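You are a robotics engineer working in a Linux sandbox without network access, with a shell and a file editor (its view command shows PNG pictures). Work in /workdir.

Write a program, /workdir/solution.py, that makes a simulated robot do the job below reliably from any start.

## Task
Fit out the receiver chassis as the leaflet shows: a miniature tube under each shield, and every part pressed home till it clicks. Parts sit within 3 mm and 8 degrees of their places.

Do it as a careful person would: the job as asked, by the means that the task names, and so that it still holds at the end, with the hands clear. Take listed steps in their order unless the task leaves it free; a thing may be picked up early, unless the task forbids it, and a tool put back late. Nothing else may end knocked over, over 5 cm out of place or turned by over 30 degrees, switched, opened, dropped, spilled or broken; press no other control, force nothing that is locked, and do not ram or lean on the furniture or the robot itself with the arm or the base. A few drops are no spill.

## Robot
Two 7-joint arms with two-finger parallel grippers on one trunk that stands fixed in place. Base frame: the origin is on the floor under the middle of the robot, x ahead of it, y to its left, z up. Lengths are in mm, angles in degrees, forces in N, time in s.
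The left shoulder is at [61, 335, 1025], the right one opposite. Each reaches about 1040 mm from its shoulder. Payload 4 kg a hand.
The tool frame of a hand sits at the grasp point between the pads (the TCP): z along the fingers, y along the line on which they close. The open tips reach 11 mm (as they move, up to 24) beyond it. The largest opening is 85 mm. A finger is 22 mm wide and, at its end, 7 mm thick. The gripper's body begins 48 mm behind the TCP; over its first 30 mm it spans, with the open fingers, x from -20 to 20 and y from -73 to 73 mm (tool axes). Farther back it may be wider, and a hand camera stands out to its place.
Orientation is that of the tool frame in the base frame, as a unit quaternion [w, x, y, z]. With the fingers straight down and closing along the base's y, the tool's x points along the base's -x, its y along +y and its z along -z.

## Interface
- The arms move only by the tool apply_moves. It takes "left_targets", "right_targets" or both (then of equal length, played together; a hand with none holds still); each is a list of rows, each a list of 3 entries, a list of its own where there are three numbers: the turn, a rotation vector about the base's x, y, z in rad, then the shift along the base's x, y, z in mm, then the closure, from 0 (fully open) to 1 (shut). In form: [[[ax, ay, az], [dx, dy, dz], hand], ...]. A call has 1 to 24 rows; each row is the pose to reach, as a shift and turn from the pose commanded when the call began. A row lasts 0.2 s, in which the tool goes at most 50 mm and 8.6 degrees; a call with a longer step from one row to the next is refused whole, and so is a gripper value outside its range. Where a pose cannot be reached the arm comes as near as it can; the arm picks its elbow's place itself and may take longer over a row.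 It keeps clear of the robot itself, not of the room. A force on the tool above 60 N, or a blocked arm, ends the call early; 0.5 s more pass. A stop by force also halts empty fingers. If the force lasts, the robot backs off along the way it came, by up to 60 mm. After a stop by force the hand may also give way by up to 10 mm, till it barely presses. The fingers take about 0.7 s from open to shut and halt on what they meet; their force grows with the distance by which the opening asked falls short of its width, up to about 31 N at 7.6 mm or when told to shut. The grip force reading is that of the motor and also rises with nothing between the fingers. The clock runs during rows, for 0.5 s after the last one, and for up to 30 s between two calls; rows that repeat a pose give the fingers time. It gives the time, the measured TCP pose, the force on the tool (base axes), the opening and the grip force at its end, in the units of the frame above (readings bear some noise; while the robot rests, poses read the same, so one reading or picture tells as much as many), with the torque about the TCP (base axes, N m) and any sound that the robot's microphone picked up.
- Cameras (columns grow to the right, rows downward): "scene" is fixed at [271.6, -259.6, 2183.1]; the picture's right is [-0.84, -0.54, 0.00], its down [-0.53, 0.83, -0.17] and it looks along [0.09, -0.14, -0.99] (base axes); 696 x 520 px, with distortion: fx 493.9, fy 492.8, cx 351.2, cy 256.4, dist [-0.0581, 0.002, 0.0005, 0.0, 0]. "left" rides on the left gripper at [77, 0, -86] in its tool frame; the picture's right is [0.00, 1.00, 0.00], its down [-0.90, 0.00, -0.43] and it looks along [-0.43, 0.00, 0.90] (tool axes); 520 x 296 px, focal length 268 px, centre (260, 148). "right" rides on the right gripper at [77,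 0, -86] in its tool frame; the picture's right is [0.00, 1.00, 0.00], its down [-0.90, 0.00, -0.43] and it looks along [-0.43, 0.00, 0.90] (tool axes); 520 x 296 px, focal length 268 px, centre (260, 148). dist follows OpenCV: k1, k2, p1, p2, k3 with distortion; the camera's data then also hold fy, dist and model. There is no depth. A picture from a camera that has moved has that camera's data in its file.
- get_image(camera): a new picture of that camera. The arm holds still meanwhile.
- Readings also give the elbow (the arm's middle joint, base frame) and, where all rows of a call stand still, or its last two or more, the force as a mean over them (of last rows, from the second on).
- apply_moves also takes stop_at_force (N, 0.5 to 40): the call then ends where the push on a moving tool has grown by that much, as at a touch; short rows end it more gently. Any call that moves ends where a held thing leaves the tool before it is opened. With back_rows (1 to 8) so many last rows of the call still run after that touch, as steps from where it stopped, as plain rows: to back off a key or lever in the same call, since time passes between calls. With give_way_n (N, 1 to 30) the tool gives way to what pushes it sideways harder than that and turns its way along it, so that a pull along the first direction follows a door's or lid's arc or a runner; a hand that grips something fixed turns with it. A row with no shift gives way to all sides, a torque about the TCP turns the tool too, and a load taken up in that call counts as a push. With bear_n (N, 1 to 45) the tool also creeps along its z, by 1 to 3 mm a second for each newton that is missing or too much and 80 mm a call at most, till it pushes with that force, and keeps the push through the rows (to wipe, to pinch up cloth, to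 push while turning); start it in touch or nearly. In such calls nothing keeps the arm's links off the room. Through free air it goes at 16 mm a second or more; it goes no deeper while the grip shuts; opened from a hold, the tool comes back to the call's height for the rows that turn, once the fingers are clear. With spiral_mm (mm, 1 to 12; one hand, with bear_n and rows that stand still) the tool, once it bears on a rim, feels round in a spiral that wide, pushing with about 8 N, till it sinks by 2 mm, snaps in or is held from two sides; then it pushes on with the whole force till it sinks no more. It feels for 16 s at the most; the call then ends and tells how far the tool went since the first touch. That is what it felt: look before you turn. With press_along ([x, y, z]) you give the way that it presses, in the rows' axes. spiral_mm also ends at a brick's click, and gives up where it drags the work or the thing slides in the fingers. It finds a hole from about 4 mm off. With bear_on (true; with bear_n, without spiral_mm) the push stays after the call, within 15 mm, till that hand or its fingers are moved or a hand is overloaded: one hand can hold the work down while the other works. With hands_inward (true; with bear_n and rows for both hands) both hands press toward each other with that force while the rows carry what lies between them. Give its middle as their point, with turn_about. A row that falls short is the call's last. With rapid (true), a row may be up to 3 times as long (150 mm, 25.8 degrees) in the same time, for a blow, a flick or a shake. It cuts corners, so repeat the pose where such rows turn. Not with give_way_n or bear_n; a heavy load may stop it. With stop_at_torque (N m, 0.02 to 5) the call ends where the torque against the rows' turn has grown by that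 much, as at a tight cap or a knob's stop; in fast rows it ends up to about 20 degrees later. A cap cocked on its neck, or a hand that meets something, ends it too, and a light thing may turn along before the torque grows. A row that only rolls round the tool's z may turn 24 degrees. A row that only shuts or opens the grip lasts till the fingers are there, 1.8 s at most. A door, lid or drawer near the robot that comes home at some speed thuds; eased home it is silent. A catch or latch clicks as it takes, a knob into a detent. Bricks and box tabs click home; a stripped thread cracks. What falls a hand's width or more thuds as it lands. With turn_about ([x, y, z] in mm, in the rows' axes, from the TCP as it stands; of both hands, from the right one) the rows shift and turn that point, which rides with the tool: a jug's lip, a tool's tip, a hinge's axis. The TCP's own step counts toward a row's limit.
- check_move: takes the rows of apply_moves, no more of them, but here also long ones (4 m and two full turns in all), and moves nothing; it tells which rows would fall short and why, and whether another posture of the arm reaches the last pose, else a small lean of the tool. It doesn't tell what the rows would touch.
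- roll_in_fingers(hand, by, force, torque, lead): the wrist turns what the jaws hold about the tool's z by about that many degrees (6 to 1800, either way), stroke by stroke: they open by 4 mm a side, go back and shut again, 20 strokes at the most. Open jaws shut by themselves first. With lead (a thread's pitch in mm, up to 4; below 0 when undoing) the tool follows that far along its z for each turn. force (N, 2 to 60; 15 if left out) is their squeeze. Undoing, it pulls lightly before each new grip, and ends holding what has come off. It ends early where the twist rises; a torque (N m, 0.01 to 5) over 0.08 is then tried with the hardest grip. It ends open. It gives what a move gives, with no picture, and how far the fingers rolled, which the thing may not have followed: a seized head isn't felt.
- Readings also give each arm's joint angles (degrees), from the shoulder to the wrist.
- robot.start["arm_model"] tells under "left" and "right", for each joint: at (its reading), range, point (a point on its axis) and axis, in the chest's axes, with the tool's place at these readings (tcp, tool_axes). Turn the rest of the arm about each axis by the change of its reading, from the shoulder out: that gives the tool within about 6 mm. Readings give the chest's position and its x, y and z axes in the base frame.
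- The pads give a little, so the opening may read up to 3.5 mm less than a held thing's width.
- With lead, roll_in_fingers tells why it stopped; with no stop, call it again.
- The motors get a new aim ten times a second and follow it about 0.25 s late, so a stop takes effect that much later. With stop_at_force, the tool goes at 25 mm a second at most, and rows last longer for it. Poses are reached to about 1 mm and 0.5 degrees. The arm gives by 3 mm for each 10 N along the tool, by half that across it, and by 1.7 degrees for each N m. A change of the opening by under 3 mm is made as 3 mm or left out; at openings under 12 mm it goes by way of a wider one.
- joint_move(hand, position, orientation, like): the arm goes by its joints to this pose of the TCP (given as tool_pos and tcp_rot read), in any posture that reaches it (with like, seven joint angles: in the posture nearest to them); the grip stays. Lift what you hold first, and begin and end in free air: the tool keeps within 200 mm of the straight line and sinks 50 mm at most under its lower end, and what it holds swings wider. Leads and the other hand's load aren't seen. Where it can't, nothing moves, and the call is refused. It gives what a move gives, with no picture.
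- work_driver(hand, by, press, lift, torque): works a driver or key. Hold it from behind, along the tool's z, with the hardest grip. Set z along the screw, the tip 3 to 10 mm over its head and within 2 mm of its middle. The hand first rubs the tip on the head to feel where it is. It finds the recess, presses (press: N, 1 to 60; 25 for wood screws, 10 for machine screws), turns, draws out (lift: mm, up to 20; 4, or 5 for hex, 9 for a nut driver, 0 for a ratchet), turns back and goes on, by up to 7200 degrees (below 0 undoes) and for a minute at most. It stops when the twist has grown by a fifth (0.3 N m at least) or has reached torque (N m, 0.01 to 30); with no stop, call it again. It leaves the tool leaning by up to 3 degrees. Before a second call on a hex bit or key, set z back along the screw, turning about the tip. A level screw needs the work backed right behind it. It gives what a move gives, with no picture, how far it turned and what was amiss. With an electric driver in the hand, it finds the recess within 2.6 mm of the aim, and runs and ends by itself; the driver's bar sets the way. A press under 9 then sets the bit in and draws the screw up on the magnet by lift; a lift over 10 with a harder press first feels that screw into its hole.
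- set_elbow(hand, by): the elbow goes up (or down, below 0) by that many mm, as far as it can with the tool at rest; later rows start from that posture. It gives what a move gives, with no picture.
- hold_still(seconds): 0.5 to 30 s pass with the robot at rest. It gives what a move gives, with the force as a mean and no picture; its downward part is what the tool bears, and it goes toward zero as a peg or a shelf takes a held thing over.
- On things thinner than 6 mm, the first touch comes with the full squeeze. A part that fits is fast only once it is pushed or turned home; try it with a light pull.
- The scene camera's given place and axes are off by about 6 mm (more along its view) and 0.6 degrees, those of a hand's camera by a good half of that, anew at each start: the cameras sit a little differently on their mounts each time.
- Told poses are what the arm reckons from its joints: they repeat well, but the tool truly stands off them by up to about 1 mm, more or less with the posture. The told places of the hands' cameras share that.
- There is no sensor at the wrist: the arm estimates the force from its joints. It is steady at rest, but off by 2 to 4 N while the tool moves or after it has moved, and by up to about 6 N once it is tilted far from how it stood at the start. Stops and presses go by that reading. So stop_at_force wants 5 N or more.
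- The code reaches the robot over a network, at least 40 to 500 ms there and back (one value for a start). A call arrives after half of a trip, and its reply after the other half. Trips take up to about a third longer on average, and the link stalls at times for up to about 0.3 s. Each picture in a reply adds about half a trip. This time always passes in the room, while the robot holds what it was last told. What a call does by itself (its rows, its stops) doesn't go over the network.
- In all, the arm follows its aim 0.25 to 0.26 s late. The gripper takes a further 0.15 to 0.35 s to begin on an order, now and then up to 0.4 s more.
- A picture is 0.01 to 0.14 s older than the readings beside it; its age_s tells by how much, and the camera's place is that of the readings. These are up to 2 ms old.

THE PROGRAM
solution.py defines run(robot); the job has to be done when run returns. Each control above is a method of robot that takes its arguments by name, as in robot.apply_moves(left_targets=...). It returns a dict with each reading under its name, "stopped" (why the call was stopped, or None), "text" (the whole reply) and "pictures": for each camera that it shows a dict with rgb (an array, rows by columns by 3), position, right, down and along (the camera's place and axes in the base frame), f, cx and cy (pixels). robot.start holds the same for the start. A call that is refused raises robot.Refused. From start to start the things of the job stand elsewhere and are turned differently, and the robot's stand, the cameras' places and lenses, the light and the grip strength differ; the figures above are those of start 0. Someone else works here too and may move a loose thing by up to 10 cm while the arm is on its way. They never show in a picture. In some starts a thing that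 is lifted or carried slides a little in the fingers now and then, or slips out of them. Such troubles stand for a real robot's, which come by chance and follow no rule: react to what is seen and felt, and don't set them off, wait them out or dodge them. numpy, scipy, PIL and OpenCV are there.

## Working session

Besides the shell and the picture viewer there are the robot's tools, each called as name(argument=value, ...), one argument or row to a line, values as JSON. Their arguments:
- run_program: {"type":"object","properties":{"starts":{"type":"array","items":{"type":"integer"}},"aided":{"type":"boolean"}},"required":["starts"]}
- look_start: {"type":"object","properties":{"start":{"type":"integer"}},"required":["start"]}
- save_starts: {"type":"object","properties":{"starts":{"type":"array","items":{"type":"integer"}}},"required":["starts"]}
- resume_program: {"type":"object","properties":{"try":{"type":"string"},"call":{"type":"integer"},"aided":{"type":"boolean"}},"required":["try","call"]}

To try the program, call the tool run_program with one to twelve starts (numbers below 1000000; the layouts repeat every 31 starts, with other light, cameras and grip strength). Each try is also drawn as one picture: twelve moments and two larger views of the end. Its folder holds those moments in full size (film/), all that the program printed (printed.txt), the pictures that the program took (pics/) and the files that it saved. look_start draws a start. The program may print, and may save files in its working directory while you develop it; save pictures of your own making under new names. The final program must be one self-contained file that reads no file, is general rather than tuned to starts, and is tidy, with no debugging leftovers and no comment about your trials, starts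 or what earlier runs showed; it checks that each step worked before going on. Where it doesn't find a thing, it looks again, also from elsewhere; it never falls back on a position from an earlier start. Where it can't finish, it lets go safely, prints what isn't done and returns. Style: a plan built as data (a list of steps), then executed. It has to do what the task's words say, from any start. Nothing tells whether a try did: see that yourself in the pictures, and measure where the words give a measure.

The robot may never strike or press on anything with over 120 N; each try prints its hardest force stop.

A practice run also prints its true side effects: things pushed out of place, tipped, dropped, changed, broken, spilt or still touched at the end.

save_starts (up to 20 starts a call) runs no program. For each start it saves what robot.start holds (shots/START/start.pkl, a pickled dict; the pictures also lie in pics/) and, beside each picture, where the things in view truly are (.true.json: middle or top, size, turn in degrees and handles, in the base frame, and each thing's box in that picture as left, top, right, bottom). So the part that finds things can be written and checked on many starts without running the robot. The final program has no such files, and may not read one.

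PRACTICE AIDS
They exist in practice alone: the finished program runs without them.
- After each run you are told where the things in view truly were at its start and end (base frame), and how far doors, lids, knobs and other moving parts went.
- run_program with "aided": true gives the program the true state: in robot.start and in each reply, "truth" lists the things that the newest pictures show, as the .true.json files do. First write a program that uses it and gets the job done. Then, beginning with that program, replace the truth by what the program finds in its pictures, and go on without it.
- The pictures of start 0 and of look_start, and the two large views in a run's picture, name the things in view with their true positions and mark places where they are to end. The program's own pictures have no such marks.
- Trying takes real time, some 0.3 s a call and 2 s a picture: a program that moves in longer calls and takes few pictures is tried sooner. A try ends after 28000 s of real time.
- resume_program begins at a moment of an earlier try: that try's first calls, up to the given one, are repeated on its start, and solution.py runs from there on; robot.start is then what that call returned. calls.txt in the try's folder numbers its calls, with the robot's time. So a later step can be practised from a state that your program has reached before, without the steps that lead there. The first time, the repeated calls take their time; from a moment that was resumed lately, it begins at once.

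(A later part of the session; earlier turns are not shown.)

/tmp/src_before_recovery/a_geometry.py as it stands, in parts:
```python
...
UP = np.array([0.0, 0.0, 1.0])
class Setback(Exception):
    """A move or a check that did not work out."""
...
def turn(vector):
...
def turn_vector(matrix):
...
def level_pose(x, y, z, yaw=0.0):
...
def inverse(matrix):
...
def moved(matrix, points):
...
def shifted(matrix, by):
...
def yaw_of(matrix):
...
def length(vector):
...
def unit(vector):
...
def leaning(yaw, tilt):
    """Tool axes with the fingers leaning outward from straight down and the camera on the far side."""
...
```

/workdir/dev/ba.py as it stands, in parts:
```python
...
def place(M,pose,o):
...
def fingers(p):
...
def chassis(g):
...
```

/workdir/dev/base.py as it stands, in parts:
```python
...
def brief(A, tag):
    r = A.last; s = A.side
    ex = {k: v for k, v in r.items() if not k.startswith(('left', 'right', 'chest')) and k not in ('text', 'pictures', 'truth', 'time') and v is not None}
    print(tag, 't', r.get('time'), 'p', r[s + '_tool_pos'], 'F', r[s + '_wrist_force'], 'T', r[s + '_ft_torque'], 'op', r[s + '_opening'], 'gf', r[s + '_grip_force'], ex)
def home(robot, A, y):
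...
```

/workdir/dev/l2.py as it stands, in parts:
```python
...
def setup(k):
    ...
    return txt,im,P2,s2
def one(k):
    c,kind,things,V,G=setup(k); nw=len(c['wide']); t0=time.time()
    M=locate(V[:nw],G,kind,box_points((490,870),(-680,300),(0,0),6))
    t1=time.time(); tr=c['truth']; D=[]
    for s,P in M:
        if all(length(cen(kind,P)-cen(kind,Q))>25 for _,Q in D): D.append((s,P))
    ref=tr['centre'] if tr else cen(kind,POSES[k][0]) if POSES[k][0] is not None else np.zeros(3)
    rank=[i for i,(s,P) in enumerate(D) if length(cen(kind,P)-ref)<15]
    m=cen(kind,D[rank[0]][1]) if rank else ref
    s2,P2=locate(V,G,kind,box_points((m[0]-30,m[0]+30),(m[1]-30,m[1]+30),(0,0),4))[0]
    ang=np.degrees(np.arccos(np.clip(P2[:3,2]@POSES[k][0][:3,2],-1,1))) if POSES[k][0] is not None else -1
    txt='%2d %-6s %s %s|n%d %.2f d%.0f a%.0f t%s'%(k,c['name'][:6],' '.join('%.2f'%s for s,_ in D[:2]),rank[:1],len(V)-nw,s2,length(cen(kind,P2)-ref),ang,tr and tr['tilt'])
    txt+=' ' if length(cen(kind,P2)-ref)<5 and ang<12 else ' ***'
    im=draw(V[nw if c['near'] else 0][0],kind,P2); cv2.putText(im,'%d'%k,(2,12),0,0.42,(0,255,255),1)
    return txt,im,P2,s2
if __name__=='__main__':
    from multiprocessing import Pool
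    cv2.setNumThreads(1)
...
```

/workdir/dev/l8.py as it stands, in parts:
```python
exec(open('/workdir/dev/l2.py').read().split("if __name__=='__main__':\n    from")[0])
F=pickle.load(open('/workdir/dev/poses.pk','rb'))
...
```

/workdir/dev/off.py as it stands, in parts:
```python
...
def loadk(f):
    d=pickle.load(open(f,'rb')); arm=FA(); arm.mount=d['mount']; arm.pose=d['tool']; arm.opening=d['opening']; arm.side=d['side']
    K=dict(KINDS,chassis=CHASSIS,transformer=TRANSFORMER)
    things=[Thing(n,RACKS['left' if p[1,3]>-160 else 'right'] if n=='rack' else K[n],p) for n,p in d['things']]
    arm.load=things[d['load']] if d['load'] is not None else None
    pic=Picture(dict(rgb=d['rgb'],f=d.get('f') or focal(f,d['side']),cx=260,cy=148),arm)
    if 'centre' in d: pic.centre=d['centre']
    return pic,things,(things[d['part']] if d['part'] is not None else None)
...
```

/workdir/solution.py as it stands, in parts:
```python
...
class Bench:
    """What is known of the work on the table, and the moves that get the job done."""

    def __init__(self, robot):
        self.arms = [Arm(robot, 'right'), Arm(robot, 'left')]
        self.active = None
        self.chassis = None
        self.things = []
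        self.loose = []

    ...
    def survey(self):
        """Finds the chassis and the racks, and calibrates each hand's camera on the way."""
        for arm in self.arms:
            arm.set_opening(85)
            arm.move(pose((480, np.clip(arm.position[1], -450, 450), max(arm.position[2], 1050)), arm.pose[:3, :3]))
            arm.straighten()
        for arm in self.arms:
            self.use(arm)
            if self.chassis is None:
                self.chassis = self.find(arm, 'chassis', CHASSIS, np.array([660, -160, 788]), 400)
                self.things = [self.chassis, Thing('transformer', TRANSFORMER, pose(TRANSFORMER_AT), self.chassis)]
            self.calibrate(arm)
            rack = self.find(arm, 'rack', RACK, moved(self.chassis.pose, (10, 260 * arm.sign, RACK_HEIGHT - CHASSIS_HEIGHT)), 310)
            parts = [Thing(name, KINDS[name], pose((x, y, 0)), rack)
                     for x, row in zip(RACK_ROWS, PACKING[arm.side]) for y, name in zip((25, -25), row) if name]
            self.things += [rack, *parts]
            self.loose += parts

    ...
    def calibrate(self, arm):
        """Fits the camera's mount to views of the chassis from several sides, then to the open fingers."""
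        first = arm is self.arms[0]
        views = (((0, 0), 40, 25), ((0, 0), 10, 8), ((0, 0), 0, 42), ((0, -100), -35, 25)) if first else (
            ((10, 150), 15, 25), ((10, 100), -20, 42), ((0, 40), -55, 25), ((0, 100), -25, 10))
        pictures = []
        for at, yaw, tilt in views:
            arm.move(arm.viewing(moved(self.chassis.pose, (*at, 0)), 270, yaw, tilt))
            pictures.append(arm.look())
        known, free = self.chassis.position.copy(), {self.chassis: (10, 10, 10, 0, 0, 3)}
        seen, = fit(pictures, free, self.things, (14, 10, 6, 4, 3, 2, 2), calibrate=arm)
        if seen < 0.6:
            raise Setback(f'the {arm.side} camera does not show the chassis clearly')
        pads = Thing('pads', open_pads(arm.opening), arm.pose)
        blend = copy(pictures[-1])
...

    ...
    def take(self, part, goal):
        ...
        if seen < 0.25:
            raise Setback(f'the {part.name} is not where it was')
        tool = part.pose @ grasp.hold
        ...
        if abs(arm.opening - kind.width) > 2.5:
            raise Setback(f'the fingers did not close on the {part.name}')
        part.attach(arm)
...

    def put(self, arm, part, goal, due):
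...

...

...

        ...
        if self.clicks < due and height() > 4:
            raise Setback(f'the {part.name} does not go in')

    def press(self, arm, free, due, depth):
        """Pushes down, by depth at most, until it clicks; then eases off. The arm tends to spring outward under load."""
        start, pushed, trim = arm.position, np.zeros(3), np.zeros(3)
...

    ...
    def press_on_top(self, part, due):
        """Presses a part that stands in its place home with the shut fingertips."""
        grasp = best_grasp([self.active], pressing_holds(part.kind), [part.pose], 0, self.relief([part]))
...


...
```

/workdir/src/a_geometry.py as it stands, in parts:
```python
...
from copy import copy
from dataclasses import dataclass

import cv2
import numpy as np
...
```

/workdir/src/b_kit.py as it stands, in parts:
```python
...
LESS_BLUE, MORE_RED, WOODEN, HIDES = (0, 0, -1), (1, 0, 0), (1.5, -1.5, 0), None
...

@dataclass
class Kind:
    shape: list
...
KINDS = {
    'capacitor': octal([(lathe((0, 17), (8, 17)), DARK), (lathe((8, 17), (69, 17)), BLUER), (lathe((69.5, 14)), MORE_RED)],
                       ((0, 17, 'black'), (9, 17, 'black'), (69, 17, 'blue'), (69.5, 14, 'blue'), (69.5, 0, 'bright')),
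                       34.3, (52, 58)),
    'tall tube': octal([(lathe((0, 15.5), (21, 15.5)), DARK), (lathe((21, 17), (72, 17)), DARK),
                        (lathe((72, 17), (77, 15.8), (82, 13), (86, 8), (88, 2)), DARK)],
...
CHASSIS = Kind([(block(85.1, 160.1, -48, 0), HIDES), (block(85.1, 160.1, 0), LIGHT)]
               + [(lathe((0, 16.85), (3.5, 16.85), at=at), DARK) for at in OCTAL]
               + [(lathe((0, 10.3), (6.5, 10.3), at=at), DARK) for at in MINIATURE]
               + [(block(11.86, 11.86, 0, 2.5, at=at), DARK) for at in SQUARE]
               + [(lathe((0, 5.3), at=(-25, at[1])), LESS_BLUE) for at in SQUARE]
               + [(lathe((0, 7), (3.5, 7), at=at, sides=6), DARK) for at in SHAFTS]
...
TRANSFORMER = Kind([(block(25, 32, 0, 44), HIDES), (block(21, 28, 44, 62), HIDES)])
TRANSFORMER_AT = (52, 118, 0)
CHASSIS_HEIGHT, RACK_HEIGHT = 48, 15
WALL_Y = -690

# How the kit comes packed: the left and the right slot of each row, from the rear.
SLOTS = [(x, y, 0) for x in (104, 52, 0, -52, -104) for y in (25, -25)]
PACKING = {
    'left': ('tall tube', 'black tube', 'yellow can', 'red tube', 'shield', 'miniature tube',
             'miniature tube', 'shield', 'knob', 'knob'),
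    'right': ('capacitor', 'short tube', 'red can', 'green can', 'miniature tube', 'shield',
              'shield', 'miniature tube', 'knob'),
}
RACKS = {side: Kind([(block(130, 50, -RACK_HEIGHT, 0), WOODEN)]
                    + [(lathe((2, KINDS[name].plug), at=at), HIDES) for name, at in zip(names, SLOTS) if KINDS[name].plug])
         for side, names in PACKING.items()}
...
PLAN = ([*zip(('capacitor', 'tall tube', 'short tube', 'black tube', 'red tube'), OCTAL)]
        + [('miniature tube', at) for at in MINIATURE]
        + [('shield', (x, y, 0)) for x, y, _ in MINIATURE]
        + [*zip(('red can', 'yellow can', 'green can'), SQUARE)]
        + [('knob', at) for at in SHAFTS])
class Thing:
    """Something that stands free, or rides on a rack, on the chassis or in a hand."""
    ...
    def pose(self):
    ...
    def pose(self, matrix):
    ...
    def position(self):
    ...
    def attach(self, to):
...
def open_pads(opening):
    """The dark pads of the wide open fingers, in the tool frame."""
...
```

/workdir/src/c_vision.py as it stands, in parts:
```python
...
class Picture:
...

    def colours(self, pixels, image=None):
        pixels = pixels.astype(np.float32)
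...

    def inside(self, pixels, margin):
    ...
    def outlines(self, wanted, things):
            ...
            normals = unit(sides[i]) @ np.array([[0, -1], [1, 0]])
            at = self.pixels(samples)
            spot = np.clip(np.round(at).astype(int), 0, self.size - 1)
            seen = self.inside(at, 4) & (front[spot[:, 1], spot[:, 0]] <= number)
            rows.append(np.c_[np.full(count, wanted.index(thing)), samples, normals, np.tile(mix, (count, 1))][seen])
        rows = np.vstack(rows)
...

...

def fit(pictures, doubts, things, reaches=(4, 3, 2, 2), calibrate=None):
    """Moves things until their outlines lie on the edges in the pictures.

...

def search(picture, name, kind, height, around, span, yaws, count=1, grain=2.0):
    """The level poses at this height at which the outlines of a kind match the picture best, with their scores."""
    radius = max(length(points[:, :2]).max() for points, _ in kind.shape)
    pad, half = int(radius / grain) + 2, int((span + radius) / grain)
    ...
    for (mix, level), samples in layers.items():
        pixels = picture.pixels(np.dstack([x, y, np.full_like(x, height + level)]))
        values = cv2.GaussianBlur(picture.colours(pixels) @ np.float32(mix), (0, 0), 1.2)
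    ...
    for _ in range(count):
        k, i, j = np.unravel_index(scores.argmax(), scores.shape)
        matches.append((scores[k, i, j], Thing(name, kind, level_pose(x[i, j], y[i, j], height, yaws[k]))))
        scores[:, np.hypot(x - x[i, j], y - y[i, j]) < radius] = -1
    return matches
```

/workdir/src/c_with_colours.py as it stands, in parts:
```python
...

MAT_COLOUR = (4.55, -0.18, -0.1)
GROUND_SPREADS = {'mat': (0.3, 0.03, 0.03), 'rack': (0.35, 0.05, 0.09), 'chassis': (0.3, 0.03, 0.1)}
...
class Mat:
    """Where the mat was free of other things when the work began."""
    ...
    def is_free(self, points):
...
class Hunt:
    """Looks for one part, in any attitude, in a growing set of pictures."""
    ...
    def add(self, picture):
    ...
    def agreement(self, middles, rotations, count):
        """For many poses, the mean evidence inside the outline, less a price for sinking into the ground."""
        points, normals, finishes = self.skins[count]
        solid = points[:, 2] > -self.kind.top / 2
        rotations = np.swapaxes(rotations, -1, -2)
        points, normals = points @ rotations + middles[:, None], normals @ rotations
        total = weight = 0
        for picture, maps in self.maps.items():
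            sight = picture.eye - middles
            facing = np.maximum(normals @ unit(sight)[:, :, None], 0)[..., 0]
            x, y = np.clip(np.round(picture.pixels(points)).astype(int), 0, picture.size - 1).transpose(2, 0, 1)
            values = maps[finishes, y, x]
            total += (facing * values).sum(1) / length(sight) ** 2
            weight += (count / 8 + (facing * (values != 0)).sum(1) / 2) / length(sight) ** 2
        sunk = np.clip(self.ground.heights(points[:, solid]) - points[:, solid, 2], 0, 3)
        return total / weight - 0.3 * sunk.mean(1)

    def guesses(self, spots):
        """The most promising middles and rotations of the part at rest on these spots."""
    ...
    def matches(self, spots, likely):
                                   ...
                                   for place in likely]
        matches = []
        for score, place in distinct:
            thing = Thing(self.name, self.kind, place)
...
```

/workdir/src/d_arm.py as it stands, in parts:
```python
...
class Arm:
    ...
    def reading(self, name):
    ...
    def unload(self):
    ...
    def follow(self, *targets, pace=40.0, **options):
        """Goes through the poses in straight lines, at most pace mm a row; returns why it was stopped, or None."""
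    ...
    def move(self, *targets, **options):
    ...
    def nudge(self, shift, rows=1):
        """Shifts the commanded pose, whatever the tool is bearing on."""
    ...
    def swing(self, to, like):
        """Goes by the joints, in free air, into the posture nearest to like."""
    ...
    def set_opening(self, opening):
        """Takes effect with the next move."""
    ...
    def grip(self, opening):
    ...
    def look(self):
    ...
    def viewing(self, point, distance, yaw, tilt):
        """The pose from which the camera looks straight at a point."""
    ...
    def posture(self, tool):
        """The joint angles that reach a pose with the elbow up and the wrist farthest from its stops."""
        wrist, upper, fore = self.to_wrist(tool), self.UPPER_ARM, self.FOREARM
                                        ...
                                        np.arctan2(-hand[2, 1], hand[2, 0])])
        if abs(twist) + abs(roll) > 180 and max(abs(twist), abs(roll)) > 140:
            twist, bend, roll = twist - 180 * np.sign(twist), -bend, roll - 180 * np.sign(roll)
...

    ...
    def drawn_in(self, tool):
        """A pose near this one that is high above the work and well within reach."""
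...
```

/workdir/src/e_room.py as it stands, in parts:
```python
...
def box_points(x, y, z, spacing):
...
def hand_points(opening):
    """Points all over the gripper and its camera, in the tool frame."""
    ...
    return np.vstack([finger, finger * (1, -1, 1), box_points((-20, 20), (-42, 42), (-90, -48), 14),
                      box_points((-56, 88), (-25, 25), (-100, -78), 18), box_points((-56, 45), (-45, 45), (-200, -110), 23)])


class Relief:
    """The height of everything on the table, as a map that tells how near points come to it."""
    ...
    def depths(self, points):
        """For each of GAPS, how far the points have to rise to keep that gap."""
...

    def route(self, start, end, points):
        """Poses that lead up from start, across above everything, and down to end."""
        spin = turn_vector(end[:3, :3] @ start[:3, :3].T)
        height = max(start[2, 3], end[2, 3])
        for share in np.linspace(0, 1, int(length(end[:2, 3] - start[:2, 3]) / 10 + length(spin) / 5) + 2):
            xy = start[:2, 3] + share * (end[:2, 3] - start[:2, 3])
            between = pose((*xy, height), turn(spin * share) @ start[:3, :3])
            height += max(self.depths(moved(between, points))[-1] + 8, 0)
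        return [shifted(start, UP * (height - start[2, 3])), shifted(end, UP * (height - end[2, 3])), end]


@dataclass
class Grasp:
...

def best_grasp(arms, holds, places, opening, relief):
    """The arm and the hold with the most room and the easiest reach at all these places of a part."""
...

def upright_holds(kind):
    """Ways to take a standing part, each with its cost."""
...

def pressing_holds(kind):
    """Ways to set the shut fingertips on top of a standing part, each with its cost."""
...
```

```bash
cd /workdir && python3 - <<'E'
s=open('src/d_arm.py').read()
s=s.replace("if abs(twist) + abs(roll) > 180 and max(abs(twist), abs(roll)) > 140:","if abs(twist) + abs(roll) > 180:")
open('src/d_arm.py','w').write(s)
s=open('src/c_vision.py').read()
s=s.replace('''def search(picture, name, kind, height, around, span, yaws, count=1, grain=2.0):
    """The level poses at this height at which the outlines of a kind match the picture best, with their scores."""
''','''def search(picture, kind, around, span=140, grain=2.0):
    """The level pose around a point at which the outlines of a kind match the picture best, and its score."""
    yaws = np.arange(-44, 45, 2)
''')
s=s.replace("np.full_like(x, height + level)","np.full_like(x, around[2] + level)")
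a=s.index("    matches = []\n    for _ in range(count)")
s=s[:a]+'''    k, i, j = np.unravel_index(scores.argmax(), scores.shape)
    return level_pose(x[i, j], y[i, j], around[2], yaws[k]), scores[k, i, j]


'''
open('src/c_vision.py','w').write(s)
s=open('src/c_with_colours.py').read()
s=s.replace('''        points, normals, finishes = self.skins[count]
        solid = points[:, 2] > -self.kind.top / 2
        rotations = np.swapaxes(rotations, -1, -2)
        points, normals = points @ rotations + middles[:, None], normals @ rotations
        total = weight = 0
        for picture, maps in self.maps.items():
            sight = picture.eye - middles
            facing = np.maximum(normals @ unit(sight)[:, :, None], 0)[..., 0]
            x, y = np.clip(np.round(picture.pixels(points)).astype(int), 0, picture.size - 1).transpose(2, 0, 1)
            values = maps[finishes, y, x]
            total += (facing * values).sum(1) / length(sight) ** 2
            weight += (count / 8 + (facing * (values != 0)).sum(1) / 2) / length(sight) ** 2
        sunk = np.clip(self.ground.heights(points[:, solid]) - points[:, solid, 2], 0, 3)
        return total / weight - 0.3 * sunk.mean(1)
''','''        points, normals, finishes = self.skins[count]
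        solid = points[:, 2] > -self.kind.top / 2
        rotations = np.swapaxes(rotations, -1, -2)
        points, normals = points @ rotations + middles[:, None], normals @ rotations
        total, weight = np.zeros(len(middles)), np.full(len(middles), count / 8 / 300 ** 2)
        for picture, maps in self.maps.items():
            sight = picture.eye - middles
            nearness = picture.inside(picture.pixels(middles), 0) / length(sight) ** 2
            if nearness.any():
                facing = (normals @ unit(sight)[:, :, None])[..., 0]
                inner, outer = (maps[(finishes, *picture.cells(where))] for where in (points, points + HALO * normals))
                total += nearness * (np.maximum(facing, 0) * inner - RING * (abs(facing) < 0.3) * np.maximum(outer, 0)).sum(1)
                weight += nearness * (count / 12 + (np.maximum(facing, 0) * (inner != 0)).sum(1) / 2)
        sunk = np.clip(self.ground.heights(points[:, solid]) - points[:, solid, 2], 0, 3)
        return total / weight - 0.3 * sunk.mean(1)
''')
s=s.replace('"""For many poses, the mean evidence inside the outline, less a price for sinking into the ground."""','"""For many poses, the mean evidence within the outline, less that around it and a price for sinking in."""')
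s=s.replace("MAT_COLOUR = ","HALO, RING = 5, 0.5\nMAT_COLOUR = ",1)
s+="\n\n"
open('src/c_with_colours.py','w').write(s)
s=open('src/c_vision.py').read()
s=s.replace('''    def colours(self''','''    def cells(self, points):
        """The rows and the columns of the pixels nearest to points."""
        pixels = np.clip(np.round(self.pixels(points)).astype(int), 0, self.size - 1)
        return pixels[..., 1], pixels[..., 0]

    def colours(self''')
s=s.replace('''            at = self.pixels(samples)
            spot = np.clip(np.round(at).astype(int), 0, self.size - 1)
            seen = self.inside(at, 4) & (front[spot[:, 1], spot[:, 0]] <= number)
''','''            seen = self.inside(self.pixels(samples), 4) & (front[self.cells(samples)] <= number)
''')
open('src/c_vision.py','w').write(s)

s=open('src/e_room.py').read()
s=s.replace('''                      box_points((-56, 88), (-25, 25), (-100, -78), 18), box_points((-56, 45), (-45, 45), (-200, -110), 23)])''',
'''                      box_points((-56, 88), (-25, 25), (-100, -78), 18), box_points((-56, 45), (-45, 45), (-200, -110), 23),
                      box_points((-50, 50), (-50, 50), (-360, -240), 50)])''')
a=s.index('    def route'); b=s.index('@dataclass\nclass Grasp')
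s=s[:a]+'''    def route(self, start, end, points):
        """Poses that lead up from start, across above everything, and down to end."""
        spin = turn_vector(end[:3, :3] @ start[:3, :3].T)
        height = min(start[2, 3], end[2, 3])
        for share in np.linspace(0, 1, int(length(end[:2, 3] - start[:2, 3]) / 10 + length(spin) / 5) + 2):
            xy = start[:2, 3] + share * (end[:2, 3] - start[:2, 3])
            between = pose((*xy, height), turn(spin * share) @ start[:3, :3])
            height += max(self.depths(moved(between, points))[-1] + 8, 0)
        return [shifted(stop, UP * max(height - stop[2, 3], 0)) for stop in (start, end)] + [end]


'''+s[b:]
a=s.index('def best_grasp'); b=s.index('def upright_holds')
s=s[:a]+'''def trouble(arm, tool, points, relief):
    """The cost of bringing the hand down to a pose, from the arm's strain and the room left; inf if it can't be done."""
    strain = (arm.strain(tool) + arm.strain(shifted(tool, UP * 90))) / 2
    gap = relief.gap(moved(tool, points)) if strain < np.inf else -1
    return strain + max(6 - gap, 0) ** 2 / 2 if gap >= 0 else np.inf


def best_grasp(arms, holds, places, opening, relief):
    """The arm and the hold with the most room and the easiest reach at all these places of a part."""
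    points = hand_points(opening)
    grasp = min((Grasp(arm, hold, opening, cost + sum(trouble(arm, place @ hold, points, relief) for place in places))
                 for hold, cost in holds for arm in arms), key=lambda grasp: grasp.cost)
    if grasp.cost == np.inf:
        raise Setback('there is no room for the hand')
    return grasp


def best_rest(arm, opening, relief, mat):
    """The tool's pose that sets its load on flat, free ground: upright if the hold allows it, else on its side."""
    kind, points, options = arm.load.kind, hand_points(opening), [(np.inf, None)]
    axis, reach = unit(arm.load.place[:3, 2] * (1, 0, 1)), kind.width / 2 + 8
    surround = box_points((-reach, reach), (-reach, reach), (-kind.plug - 8, kind.top + 8), 8)
    spots = box_points((560, 700), (-540, 300), (0, 0), 20)
    for tilt, yaw in product((0, 90, -90), range(0, 360, 30)):
        tool = pose(rotation=turn((0, 0, yaw)) @ turn((0, tilt, 0)) @ [np.cross((0, 1, 0), axis), (0, 1, 0), axis])
        part = tool @ arm.load.place
        offset = -np.r_[moved(part, UP * kind.top / 2)[:2], moved(part, kind.corners)[:, 2].min()]
        beneath = spots[:, None] + moved(part, surround) + offset
        heights = relief.heights(beneath)
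        flat = (np.ptp(heights, axis=1) < 1) & mat.is_free(beneath).all(1) & (tool[2, 2] < 0.1)
        for spot in spots[flat] + UP * heights[flat, :1]:
            to = shifted(tool, spot + offset)
            cost = length(to[:2, 3] - arm.position[:2]) / 100 + (100 + 5 * part[0, 2] if tilt else 0)
            options.append((cost + trouble(arm, to, points, relief), to))
    cost, tool = min(options, key=lambda option: option[0])
    note('  rest', cost, tool[:3, 3] if tool is not None else None)  #D
    if tool is None:
        raise Setback(f'there is no place to set the {arm.load.name} down')
    return tool


'''+s[b:]
s=s.replace('''def pressing_holds''','''def fallen_holds(part):
    """Ways to take a part in any attitude; those from which it can be stood up at once cost least."""
    kind = part.kind
    for yaw, tilt, roll in product(range(0, 360, 90 if kind.flats == 90 else 15), range(10, 171, 10), (0, 180)):
        rotation = leaning(yaw, tilt) @ turn((0, 0, roll))
        steepness = -part.pose[2, :3] @ rotation[:, 2]
        if steepness > 0.6:
            cost = ((tilt - 45) / 25) ** 2 + 6 * (1 - steepness) + 30 * (tilt > (50 if roll else 90))
            for height, depth in product((kind.top / 2 + 4, kind.grips[-1]), (15, 18, 20)):
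                yield pose(UP * height - rotation[:, 2] * depth, rotation), cost + (depth - 15) ** 2 / 3


def pressing_holds''')
s+="\n\n"
open('src/e_room.py','w').write(s)
s=open('src/a_geometry.py').read()
s=s.replace("from dataclasses import dataclass\n","from dataclasses import dataclass\nfrom itertools import product\n")
open('src/a_geometry.py','w').write(s)
E
cat > src/f_job.py <<'E'
# ---------------------------------------------------------------- the job

class Bench:
    """What is known of the work on the table, and the moves that get the job done."""
    ATTEMPTS = 8

    def __init__(self, robot):
        self.arms = [Arm(robot, 'right'), Arm(robot, 'left')]
        self.active = self.arms[0]
        self.chassis = Thing('chassis', CHASSIS, pose(FIRST_LOOK))
        self.fixtures = [self.chassis]
        self.things = [self.chassis, Thing('transformer', TRANSFORMER, pose(TRANSFORMER_AT), self.chassis)]
        self.loose = []
        self.mat = None

    @property
    def table(self):
        return self.chassis.position[2] - CHASSIS_HEIGHT

    @property
    def clicks(self):
        return sum(arm.clicks for arm in self.arms)

    def relief(self, without=None):
        return Relief([thing for thing in self.things if thing is not without], self.table)

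    # ------------------------------------------------------------ moving about

    def use(self, arm):
        """Sends the other arm to rest."""
        if self.active is not arm:
            self.travel(self.active, self.active.rest)
        self.active = arm

    def travel(self, arm, to):
        """Goes to a pose above everything in the way; where the posture has to change much, it does so high up."""
        relief, points = self.relief(arm.load), hand_points(max(arm.opening, 85 * (1 - arm.closure)))
        if arm.load:
            points = np.vstack([points, moved(arm.load.place, arm.load.kind.corners)])
        if np.any(abs(arm.posture(to) - arm.reading('joint angles')) > (80, 80, 35, 80, 80, 80, 130)):
            note('  swing', arm.reading('joint angles'), arm.posture(to))  #D
            arm.move(*relief.route(arm.pose, arm.drawn_in(arm.pose), points))
            arm.swing(arm.drawn_in(to), arm.posture(to))
        arm.move(*relief.route(arm.pose, to, points))

    def free_hand(self):
        """Sets down what the hand holds, or lets go of what it may be touching, and lifts it clear."""
        arm = self.active
        if arm.load:
            self.set_down(arm)
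        else:
            arm.grip(arm.opening + 8)
        arm.move(shifted(arm.pose, UP * max(self.table + 170 - arm.position[2], 0)))
        arm.set_opening(85)

    # ------------------------------------------------------------ finding the work

    def survey(self):
        """Finds the chassis and the racks, and calibrates each hand's camera on the way."""
        for arm in self.arms:
            arm.set_opening(85)
            arm.move(pose((480, np.clip(arm.position[1], -450, 450), max(arm.position[2], 1050)), arm.pose[:3, :3]))
            arm.swing(arm.rest, arm.posture(arm.rest))
        pictures = [self.find(self.active, self.chassis, 400)]
        for arm in self.arms:
            self.use(arm)
            pictures += self.calibrate(arm)
            beside = self.chassis.pose @ pose((10, 260 * arm.sign, RACK_HEIGHT - CHASSIS_HEIGHT))
            rack = Thing('rack', RACKS[arm.side], beside)
            parts = [Thing(name, KINDS[name], pose(slot), rack) for name, slot in zip(PACKING[arm.side], SLOTS)]
            self.fixtures.append(rack)
            self.things += [rack, *parts]
            self.loose += parts
            pictures.append(self.find(arm, rack, 310))
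        self.mat = Mat(pictures, self.things, self.table)

    def find(self, arm, fixture, distance):
        """Looks for the chassis or a rack, also from other places; returns the picture that showed it."""
        believed = fixture.pose
        for offset in ((0, 0, 0), (0, -120, 0), (0, 120, 0), (60, 0, 0), (-80, 0, 0)):
            self.travel(arm, arm.viewing(fixture.position + offset, distance, 0, 25))
            picture = arm.look()
            for rise in (0, -15, 15):
                fixture.pose, score = search(picture, fixture.kind, believed[:3, 3] + offset + UP * rise)
                seen, = fit([picture], {fixture: (10, 10, 10, 0, 0, 5)}, self.things, (6, 4, 3, 2))
                note('find', fixture.name, score, seen, fixture.position, yaw_of(fixture.pose))  #D
                if score > 0.3 and seen > 0.55:
                    return picture
            fixture.pose = believed
        raise Setback(f'the {fixture.name} is nowhere to be seen')

    def calibrate(self, arm):
        """Fits the camera's mount to views of the chassis from several sides, then to the open fingers."""
        first = arm is self.arms[0]
        views = (((0, 0), 40, 25), ((0, 0), 10, 8), ((0, 0), 0, 42), ((0, -100), -35, 25)) if first else (
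            ((10, 150), 15, 25), ((10, 100), -20, 42), ((0, 40), -55, 25), ((0, 100), -25, 10))
        pictures = []
        for at, yaw, tilt in views:
            arm.move(arm.viewing(moved(self.chassis.pose, (*at, 0)), 270, yaw, tilt))
            pictures.append(arm.look())
        known, free = self.chassis.position.copy(), {self.chassis: (10, 10, 10, 0, 0, 3)}
        seen, = fit(pictures, free, self.things, (14, 10, 6, 4, 3, 2, 2), calibrate=arm)
        if seen < 0.6:
            raise Setback(f'the {arm.side} camera does not show the chassis clearly')
        pads = Thing('pads', open_pads(arm.opening), arm.pose)
        blend = copy(pictures[-1])
        blend.rgb, blend.load = np.mean([picture.rgb for picture in pictures], axis=0), pads
        shown, = fit([blend], {pads: (3, 3, 3, 0, 0, 0)}, [], (7, 5, 3, 2, 2))
        note('calibrate', seen, shown, inverse(arm.pose) @ pads.pose[:, 3])  #D
        if shown > 0.6:
            arm.mount = inverse(pads.pose) @ arm.pose @ arm.mount
        fit(pictures, free, self.things)
        if not first:
            arm.bias = known - self.chassis.position
            self.chassis.pose = shifted(self.chassis.pose, arm.bias)
        note('chassis', self.chassis.position, yaw_of(self.chassis.pose), arm.bias)  #D
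        return pictures

    def confirm(self, arm, picture, fixture):
        """Trims the pose of the chassis or a rack to a close picture, or looks for it anew."""
        seen, = fit([picture], {fixture: (3.5, 3.5, 1.5, 0, 0, 0.4)}, self.things, (12, 6, 4, 3, 2))
        note('  confirm', fixture.name, seen)  #D
        if seen < 0.4:
            self.find(arm, fixture, 340)
            raise Setback(f'the {fixture.name} was not where it had been')

    # ------------------------------------------------------------ finding a part again

    def pictures_of(self, point):
        """Four pictures of a point, from easy poses and from sides as different as can be."""
        views = {arm: [arm.viewing(point, 280, yaw, tilt) for yaw in (0, -30, 30, -60, 60, -90, 90) for tilt in (25, 12, 0, 35, 45)]
                 for arm in self.arms}
        views = {arm: [tool for tool in tools if arm.strain(tool) < 2] for arm, tools in views.items()}
        arm = max(views, key=lambda arm: len(views[arm]) + 5 * (arm is self.active))
        self.use(arm)
        arm.set_opening(85)
        pictures = []
        for _ in range(min(4, len(views[arm]))):
            def novelty(tool):
                return min((length((tool @ arm.mount)[:3, 3] - picture.eye) for picture in pictures), default=0)

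            self.travel(arm, max(views[arm], key=novelty))
            pictures.append(arm.look())
        return pictures

    def seek(self, part, goal):
        """Looks for a part where it was last known, then wherever the pictures hint at it, then all over the table."""
        ground = Relief([Thing('top', Kind([(fixture.kind.shape[0][0] * (0.97, 0.97, 1), HIDES)]), fixture.pose)
                         for fixture in self.fixtures], self.table)
        hunt, point, examined = Hunt(part, self.things, self.mat, ground), part.middle, []
        likely = [part.pose] * int(part.on is not None) + [shifted(goal.pose, UP * height) for height in (0, 3, 6)]
        elsewhere = sorted(box_points((600, 780), (-460, 140), (0, 0), 200), key=lambda spot: abs(spot[1] - point[1]))
        part.on, part.place = None, pose()
        for _ in range(8):
            examined.append(np.r_[point[:2], ground.heights(point) + 20])
            for picture in self.pictures_of(examined[-1]):
                hunt.add(picture)
                keep(self, picture, 'seek', part)  #D
            matches = hunt.matches(box_points((490, 870), (-680, 320), (0, 0), 6), likely)
            note('seek', part.name, examined[-1], *[x for score, thing in matches[:3] for x in (score, thing.middle, thing.pose[:3, 2])])  #D
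            hints = [thing for score, thing in matches if score > 0.05 and min(length((examined - thing.middle)[:, :2])) > 60]
            score, best = matches[0]
            if score > 0.15 and best not in hints:
                part.pose = best.pose
                judge(self, part)  #D
                return
            point = hints[0].middle if hints else elsewhere.pop(0)
        part.pose = pose(examined[0])
        raise Setback(f'the {part.name} is nowhere to be seen')

    def stand_up(self, part):
        grasp = best_grasp(self.arms, fallen_holds(part), [part.pose], part.kind.width + 10, self.relief(part))
        note('stand up', part.name, grasp.arm.side, grasp.cost, grasp.hold[:3, 2], (part.pose @ grasp.hold)[:3, 2])  #D
        self.use(grasp.arm)
        self.pick(part, grasp)
        self.set_down(grasp.arm)

    def set_down(self, arm):
        opening = arm.load.kind.width + 10
        tool = best_rest(arm, opening, self.relief(arm.load), self.mat)
        self.travel(arm, shifted(tool, UP * 20))
        stopped = arm.follow(shifted(tool, -8 * UP), pace=3, stop_at_force=6)
        note('  down', bool(stopped), arm.position - tool[:3, 3], arm.reading('joint angles'))  #D
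        self.let_go(arm, opening)

    # ------------------------------------------------------------ one part

    def mount(self, name, at):
        """Brings a part to its place and presses it till it clicks; after a setback it finds the part and tries again."""
        goal = Thing(name, KINDS[name], pose(at), self.chassis)
        part = min((part for part in self.loose if part.name == name), key=lambda part: length(part.position - goal.position))
        due, reason = self.clicks + 1, None
        for _ in range(self.ATTEMPTS):
            try:
                if reason:
                    self.free_hand()
                    self.seek(part, goal)
                if not part.stands:
                    self.stand_up(part)
                    reason = f'the {name} does not stay upright'
                    continue
                if self.clicks < due or length(part.position - goal.position) > 5:
                    grasp = self.take(part, goal)
                    due = self.clicks + 1
                    self.put(grasp.arm, part, goal, due)
                    self.let_go(grasp.arm, grasp.opening)
                part.on, part.place = self.chassis, goal.place
                if self.clicks < due:
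                    self.press_on_top(part, due)
                self.loose.remove(part)
                return
            except Setback as setback:
                reason = str(setback)
                note('SETBACK', name, reason)  #D
        raise Setback(reason)

    def take(self, part, goal):
        """Looks at a standing part from close by and picks it up in a way that also suits its place."""
        kind = part.kind
        grasp = best_grasp(self.arms, upright_holds(kind), (part.pose, goal.pose), kind.width + 7, self.relief(part))
        arm = grasp.arm
        self.use(arm)
        arm.set_opening(grasp.opening + 20)
        self.travel(arm, shifted(part.pose @ grasp.hold, UP * (kind.top - kind.grips[0] + 50)))
        picture = arm.look()
        before = part.position.copy()  #D
        if part.on:
            self.confirm(arm, picture, part.on)
        middle = part.position.copy()  #D
        seen, = fit([picture], {part: (2, 2, 0, 0, 0, 0)}, self.things, (4, 3, 2) if part.on else (8, 5, 3, 2))
        note('take', part.name, arm.side, middle - before, seen, part.position - middle, arm.reading('joint angles'))  #D
        keep(self, picture, 'look', part)  #D
        if seen < 0.25:
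            raise Setback(f'the {part.name} is not where it was')
        self.pick(part, grasp)
        return grasp

    def pick(self, part, grasp):
        arm, kind, tool = grasp.arm, part.kind, part.pose @ grasp.hold
        above = shifted(tool, UP * (moved(part.pose, kind.corners)[:, 2].max() + 31 - tool[2, 3]))
        arm.set_opening(grasp.opening)
        if part.stands:
            arm.move(above, pace=20)
        else:
            self.travel(arm, above)
        arm.move(tool, pace=5, stop_at_force=8)
        arm.grip(0)
        note('  gripped', arm.position - tool[:3, 3], arm.opening, arm.reading('grip_force'), arm.force)  #D
        if not -2.5 < arm.opening - kind.width < (2.5 if part.stands else 7):
            raise Setback(f'the fingers did not close on the {part.name}')
        part.attach(arm)
        part.place[1, 3] = 0
        arm.load = part
        arm.move(shifted(arm.pose, UP * (min(kind.travel, 20) + 6)), pace=6)

    def put(self, arm, part, goal, due):
        kind = part.kind

        def above(height):
            return shifted(goal.pose @ inverse(part.place), UP * height)

        def height():
            return part.position[2] - goal.position[2]

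        self.travel(arm, above(kind.travel + 20))
        picture = arm.look()
        before = goal.position.copy()  #D
        self.confirm(arm, picture, self.chassis)
        note('  hover', goal.position - before, arm.opening, arm.reading('joint angles'))  #D
        keep(self, picture, 'hover', part)  #D
        arm.move(above(kind.travel + 11), pace=5)
        free = arm.force
        stopped = arm.follow(above(kind.travel + 3), pace=3, stop_at_force=6)
        note('  aimed', part.position - goal.position, free)  #D
        if not stopped:
            stopped = arm.follow(above(-1), pace=2 if kind.travel < 20 else 4, stop_at_force=6)
        note('  in', bool(stopped), part.position - goal.position, arm.force - free, self.clicks >= due)  #D
        self.press(arm, free, due, height() + 3)
        note('  home', part.position - goal.position, arm.force - free, self.clicks >= due)  #D
        if self.clicks < due and height() > 4:
            raise Setback(f'the {part.name} does not go in')

    def press(self, arm, free, due, depth):
        """Pushes down, by depth at most, until it clicks; then eases off. The arm tends to spring outward under load."""
        start, pushed, trim = arm.position, np.zeros(3), np.zeros(3)
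        outward = unit((start - arm.shoulder) * (1, 1, 0))
        for _ in range(16):
            load, gone = arm.force - free, arm.position - start
            if self.clicks >= due or load[2] > 26 or -gone[2] > depth:
                break
            trim += (0.1 * load - 0.4 * gone) * (1, 1, 0)
            aim = trim + UP * (pushed[2] - 3) - 0.33 * outward * (gone[2] - pushed[2] + 2)
            stopped, pushed = arm.nudge(aim - pushed), aim
            note('    press', arm.position - start, arm.force - free, trim[:2], self.clicks >= due, arm.opening)  #D
            if stopped:
                return
        arm.nudge(arm.position - start - pushed + UP / 2, rows=3)

    def let_go(self, arm, opening):
        arm.unload()
        arm.grip(opening)
        arm.move(shifted(arm.pose, UP * 35), pace=12)

    def press_on_top(self, part, due):
        """Presses a part that stands in its place home with the shut fingertips."""
        grasp = best_grasp([self.active], pressing_holds(part.kind), [part.pose], 0, self.relief(part))
        arm, tool = grasp.arm, part.pose @ grasp.hold
        self.travel(arm, shifted(tool, UP * 35))
        arm.grip(0)
        arm.move(shifted(tool, UP * 14), pace=8)
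        free = arm.force
        stopped = arm.follow(shifted(tool, -2 * UP), pace=3, stop_at_force=6)
        note('  top', bool(stopped), arm.position - tool[:3, 3], arm.force - free)  #D
        self.press(arm, free, due, arm.position[2] - tool[2, 3] + 4)
        note('  topped', arm.position - tool[:3, 3], self.clicks >= due)  #D
        arm.move(shifted(arm.pose, UP * 25), pace=12)
        if self.clicks < due:
            raise Setback(f'the {part.name} does not click')

    def withdraw(self):
        self.free_hand()
        self.travel(self.active, self.active.rest)


def run(robot):
    bench, steps = Bench(robot), list(PLAN)
    try:
        bench.survey()
        while steps:
            bench.mount(*steps[0])
            steps.pop(0)
    except Setback as setback:
        print(f'Stopped: {setback}. Not mounted: {", ".join(name for name, _ in steps)}.')
    try:
        bench.withdraw()
    except Setback as setback:
        print(f'The hand is not at rest: {setback}.')
    if bench.clicks < len(PLAN) - len(steps):
        print('A part that had clicked has come loose again.')
E
python3 - <<'E'
s=open('/workdir/src/b_kit.py').read()
s=s.replace("WALL_Y = -690\n","WALL_Y = -690\nFIRST_LOOK = (660, -160, 788)\n")
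open('/workdir/src/b_kit.py','w').write(s)
E
cat > dev/hook.py <<'E'

import pickle as _pk
_n = [0]
def _f(x):
    if isinstance(x, np.ndarray): return '[' + ' '.join('%.1f' % v for v in x.ravel()) + ']'
    if isinstance(x, (float, np.floating)): return '%.2f' % x
    return str(x)
def note(*a):
    with open('log.txt', 'a') as o: o.write(' '.join(_f(x) for x in a) + '\n')
    if not str(a[0]).startswith('    '):
        with open('calls.log', 'a') as o: o.write('# ' + ' '.join(str(x) for x in a[:3] if not isinstance(x, np.ndarray)) + '\n')
def keep(bench, picture, tag, part):
    _n[0] += 1
    d = dict(f=picture.focal, centre=picture.centre, rgb=np.uint8(picture.rgb), tool=picture.tool, opening=picture.opening, mount=picture.arm.mount, side=picture.arm.side,
             things=[(t.name, t.pose) for t in bench.things], part=bench.things.index(part) if part in bench.things else None,
             load=bench.things.index(picture.load) if picture.load in bench.things else None, truth=getattr(picture.arm, 'truth', None))
    _pk.dump(d, open('k%03d_%s_%s.pkl' % (_n[0], tag, part.name.replace(' ', '') if part else ''), 'wb'))
    if bench.mat is not None and tag == 'seek': _pk.dump(bench.mat.free, open('mat.pk', 'wb'))
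_known = []
TN = {'capacitor':'capacitor','tall tube':'tall','short tube':'short','black tube':'black','red tube':'red metal','miniature tube':'miniature','shield':'shield','red can':'red coil','yellow can':'yellow','green can':'green','knob':'knob'}
def _things(tr): return (tr.get('things', []) if isinstance(tr, dict) else tr) or []
def judge(bench, part):
    c = moved(part.pose, UP * (part.kind.top - part.kind.plug) / 2)
    same = [t for t in _things(getattr(bench.active, 'truth', None)) if TN[part.name] in t['name']]
    if same:
        t = min(same, key=lambda t: length(c - t['centre']))
        note('  judged', c - t['centre'], 'tilt', np.degrees(np.arccos(np.clip(part.pose[2, 2], -1, 1))), 'true', t.get('tilt'))
def log_call(arm, arguments):
    o = {k: v for k, v in arguments.items() if not k.endswith('targets')}; r = arm.reply['stopped']
    n = len(arguments.get(arm.side + '_targets', ()))
    with open('calls.log', 'a') as f:
        f.write('%s t=%s n=%d %s p=%s op=%s F=%s j=%s %s %s\n' % (arm.side[0], arm.reply['time'], n, o if n else 'JOINT', arm.position.round(1), arm.opening, arm.force, arm.reading('joint angles').round(), r, arm.reply.get('heard')))
        for t in _things(arm.reply.get('truth')):
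            n, c, tilt = t['name'], np.array(t['centre'], float), t.get('tilt', 0)
            same = [k for k in _known if k[0] == n]
            if not same or min(length(k[1] - c) + abs(k[2] - tilt) for k in same) > 1.8:
                f.write('      T %s c=%s tilt=%s yaw=%s rel=%s\n' % (n, c, tilt, t.get('yaw'), moved(inverse(arm.pose), c).round(1))); _known.append((n, c, tilt))
    if (r and 'as much as was asked' not in r) or arm.reply.get('heard') not in (None, 'snap'): note('      !!', arm.reply['time'], r, arm.reply.get('heard'))
E
cat > dev/e10.py <<'E'
# deliberate drops on the way, recovered by the program itself; goes on after a part is given up
_put = Bench.put
_plan = dict(drop=False)
def _dropping(self, arm, part, goal, due):
    if not _plan['drop']: return _put(self, arm, part, goal, due)
    _plan['drop'] = False; rng = _plan['rng']; kind = part.kind
    to = shifted(goal.pose @ inverse(part.place), UP * (kind.travel + 20))
    points = np.vstack([hand_points(arm.opening), moved(part.place, kind.corners)])
    a, b, _ = self.relief(part).route(arm.pose, to, points)
    f = rng.uniform(0, 0.9)
    def at(f): return pose(a[:3, 3] + f * (b[:3, 3] - a[:3, 3]), turn(f * turn_vector(b[:3, :3] @ a[:3, :3].T)) @ a[:3, :3])
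    arm.move(a, at(f))
    arm.set_opening(kind.width + 8); arm.load = None
    arm.move(at(min(1, f + 0.3)), pace=rng.uniform(10, 40)); part.attach(None)
    raise Setback('DROPPED')
Bench.put = _dropping
def run(robot):
    bench = Bench(robot); bench.survey(); out = []
    seed = int(abs(robot.start['left_tool_pos'][0] * 10 + robot.start['right_tool_pos'][1] * 70)); _plan['rng'] = np.random.default_rng(seed)
    for i, (name, at) in enumerate(PLAN):
        _plan['drop'] = dropped = (i + seed) % EVERY == 0
        try:
            bench.mount(name, at)
            if dropped: out.append(name[:5] + '+')
        except Setback as setback:
            out.append(name[:5] + ' FAIL ' + str(setback)[:40]); note('FAIL', name, setback)
            try: bench.free_hand()
            except Setback as s: note('FAIL2', s); break
            for p in list(bench.loose):
                if p.name == name and p.on is None: bench.loose.remove(p)
    bench.withdraw(); print(' '.join(out), bench.clicks)
EVERY = 3
E
dev/build.sh dev/e10.py
cat > dev/l9.py <<'E'
exec(open('/workdir/dev/l2.py').read().split("if __name__=='__main__':\n    from")[0].replace("def one(k)","def one_(k)"))
exec(os.environ.get('SET',''))
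def one(k):
    c,kind,things,V,G=setup(k); nw=len(c['wide']); t0=time.time(); P=POSES[k][0]
    if P is None or k in (12,34,58): return '%2d'%k
    h=Hunt(Thing(c['name'],kind,P),things,None,G); h.maps=dict(V); ref=moved(P,UP*kind.top/2)
    ch=[t for t in things if t.name=='chassis'][0]
    M=h.matches(box_points((490,870),(-680,320),(0,0),6),[ch.pose@pose(np.array(PLAN[c['i']][1])+UP*z) for z in (0,3,6)])
    s,t=M[0]; d=length(t.middle-ref); ang=np.degrees(np.arccos(np.clip(t.pose[:3,2]@P[:3,2],-1,1)))
    right=[s for s,t in M if length(t.middle-ref)<12]; wrong=[s for s,t in M if length(t.middle-ref)>40]
    return '%2d %-6s %5.2f %5.2f d%.0f a%.0f %.0fs%s'%(k,c['name'][:6],max(right,default=-1),max(wrong,default=-1),d,ang,time.time()-t0,'' if d<6 and ang<12 and s>.15 else ' ***')
from multiprocessing import Pool
cv2.setNumThreads(1)
for i,r in enumerate(Pool(2).map(one,range(71),1)): print('%-44s'%r,end='\n' if i%3==2 else '')
E
export OMP_NUM_THREADS=1 OPENBLAS_NUM_THREADS=1; time python3 dev/l9.py
```

```text
1297 solution.py
 0 tall t  0.77  0.12 d2 a3 3s               1 red tu  1.02 -0.32 d1 a4 3s               2 miniat  0.33 -0.34 d10 a47 4s ***        
 3 shield -1.00  0.15 d82 a90 4s ***         4 red ca  0.53  0.08 d0 a0 4s               5 knob    0.75 -0.37 d3 a4 5s              
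 6 capaci  0.79 -0.43 d4 a1 5s               7 black   0.69 -0.09 d1 a6 2s               8 miniat  0.61  0.02 d0 a0 4s              
 9 shield  0.18 -0.03 d2 a0 3s              10 shield  0.66 -0.20 d2 a0 5s              11 green   0.45 -0.05 d1 a0 2s              
12                                          13 tall t  0.74 -0.29 d2 a2 2s              14 red tu  0.77 -0.10 d3 a4 4s              
15 shield -1.00 -0.17 d32 a111 4s ***       16 red ca -1.00  0.13 d184 a158 3s ***      17 knob    0.63  0.28 d1 a0 4s              
18 tall t  0.79 -0.07 d2 a0 4s              19 red tu  0.36 -0.12 d3 a9 3s              20 miniat  0.30 -0.02 d1 a3 4s              
21 shield -1.00 -0.14 d19 a119 3s ***       22 red ca  0.68 -0.12 d1 a0 2s              23 knob    0.52 -0.01 d4 a0 5s              
24 short   0.44 -0.07 d2 a7 3s              25 miniat  0.67  0.41 d2 a1 3s              26 miniat  0.45  0.49 d178 a90 4s ***       
27 shield  0.52  0.24 d1 a0 4s              28 yellow -1.00  0.34 d133 a133 3s ***      29 short   0.77 -0.05 d1 a3 2s              
30 miniat  0.77 -0.37 d1 a6 4s              31 miniat  0.39  0.04 d1 a0 2s              32 shield  0.50 -0.03 d1 a2 5s              
33 yellow  0.50 -0.09 d1 a4 4s              34                                          35 capaci  0.38 -0.12 d1 a2 3s              
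36 miniat  0.43  0.37 d2 a2 4s              37 shield  0.18  0.15 d18 a90 4s ***        38 shield  0.39  0.06 d1 a0 3s              
39 green   0.41 -0.10 d7 a15 3s ***         40 knob    0.62 -0.58 d2 a6 3s              41 capaci  0.57 -0.02 d1 a0 2s              
42 black  -1.00 -0.12 d12 a180 2s ***       43 miniat  0.43 -0.21 d3 a6 3s              44 shield  0.11 -0.16 d32 a90 4s ***        
45 shield  0.24 -0.02 d1 a0 3s              46 green   0.55 -0.12 d2 a0 2s              47 knob    0.77  0.06 d3 a0 3s              
48 miniat -1.00  0.05 d12 a53 4s ***        49 miniat  0.65  0.38 d2 a6 4s              50 yellow  0.45 -0.07 d1 a1 3s              
51 knob    0.62 -0.51 d0 a0 4s              52 capaci  0.87 -0.07 d1 a0 2s              53 black   0.90 -0.01 d2 a4 2s              
54 miniat  0.57  0.17 d1 a0 4s              55 shield  0.34  0.16 d1 a0 3s              56 shield  0.25  0.17 d1 a0 3s              
57 green   0.27 -0.07 d2 a6 4s              58                                          59 capaci  0.76 -0.52 d2 a3 5s              
60 black   0.85  0.70 d1 a4 4s              61 miniat  0.78  0.52 d1 a1 3s              62 shield  0.64  0.31 d4 a5 4s              
63 shield -1.00  0.32 d429 a90 3s ***       64 green   0.45  0.23 d2 a0 2s              65 tall t  0.77 -0.07 d2 a1 2s              
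66 red tu  0.96 -0.12 d2 a4 2s              67 miniat -1.00  0.53 d294 a90 3s ***       68 shield  0.63 -0.18 d3 a9 3s              
69 red ca  0.57  0.12 d0 a0 4s              70                                          
real	2m12.493s
user	4m15.428s
sys	0m3.348s
```

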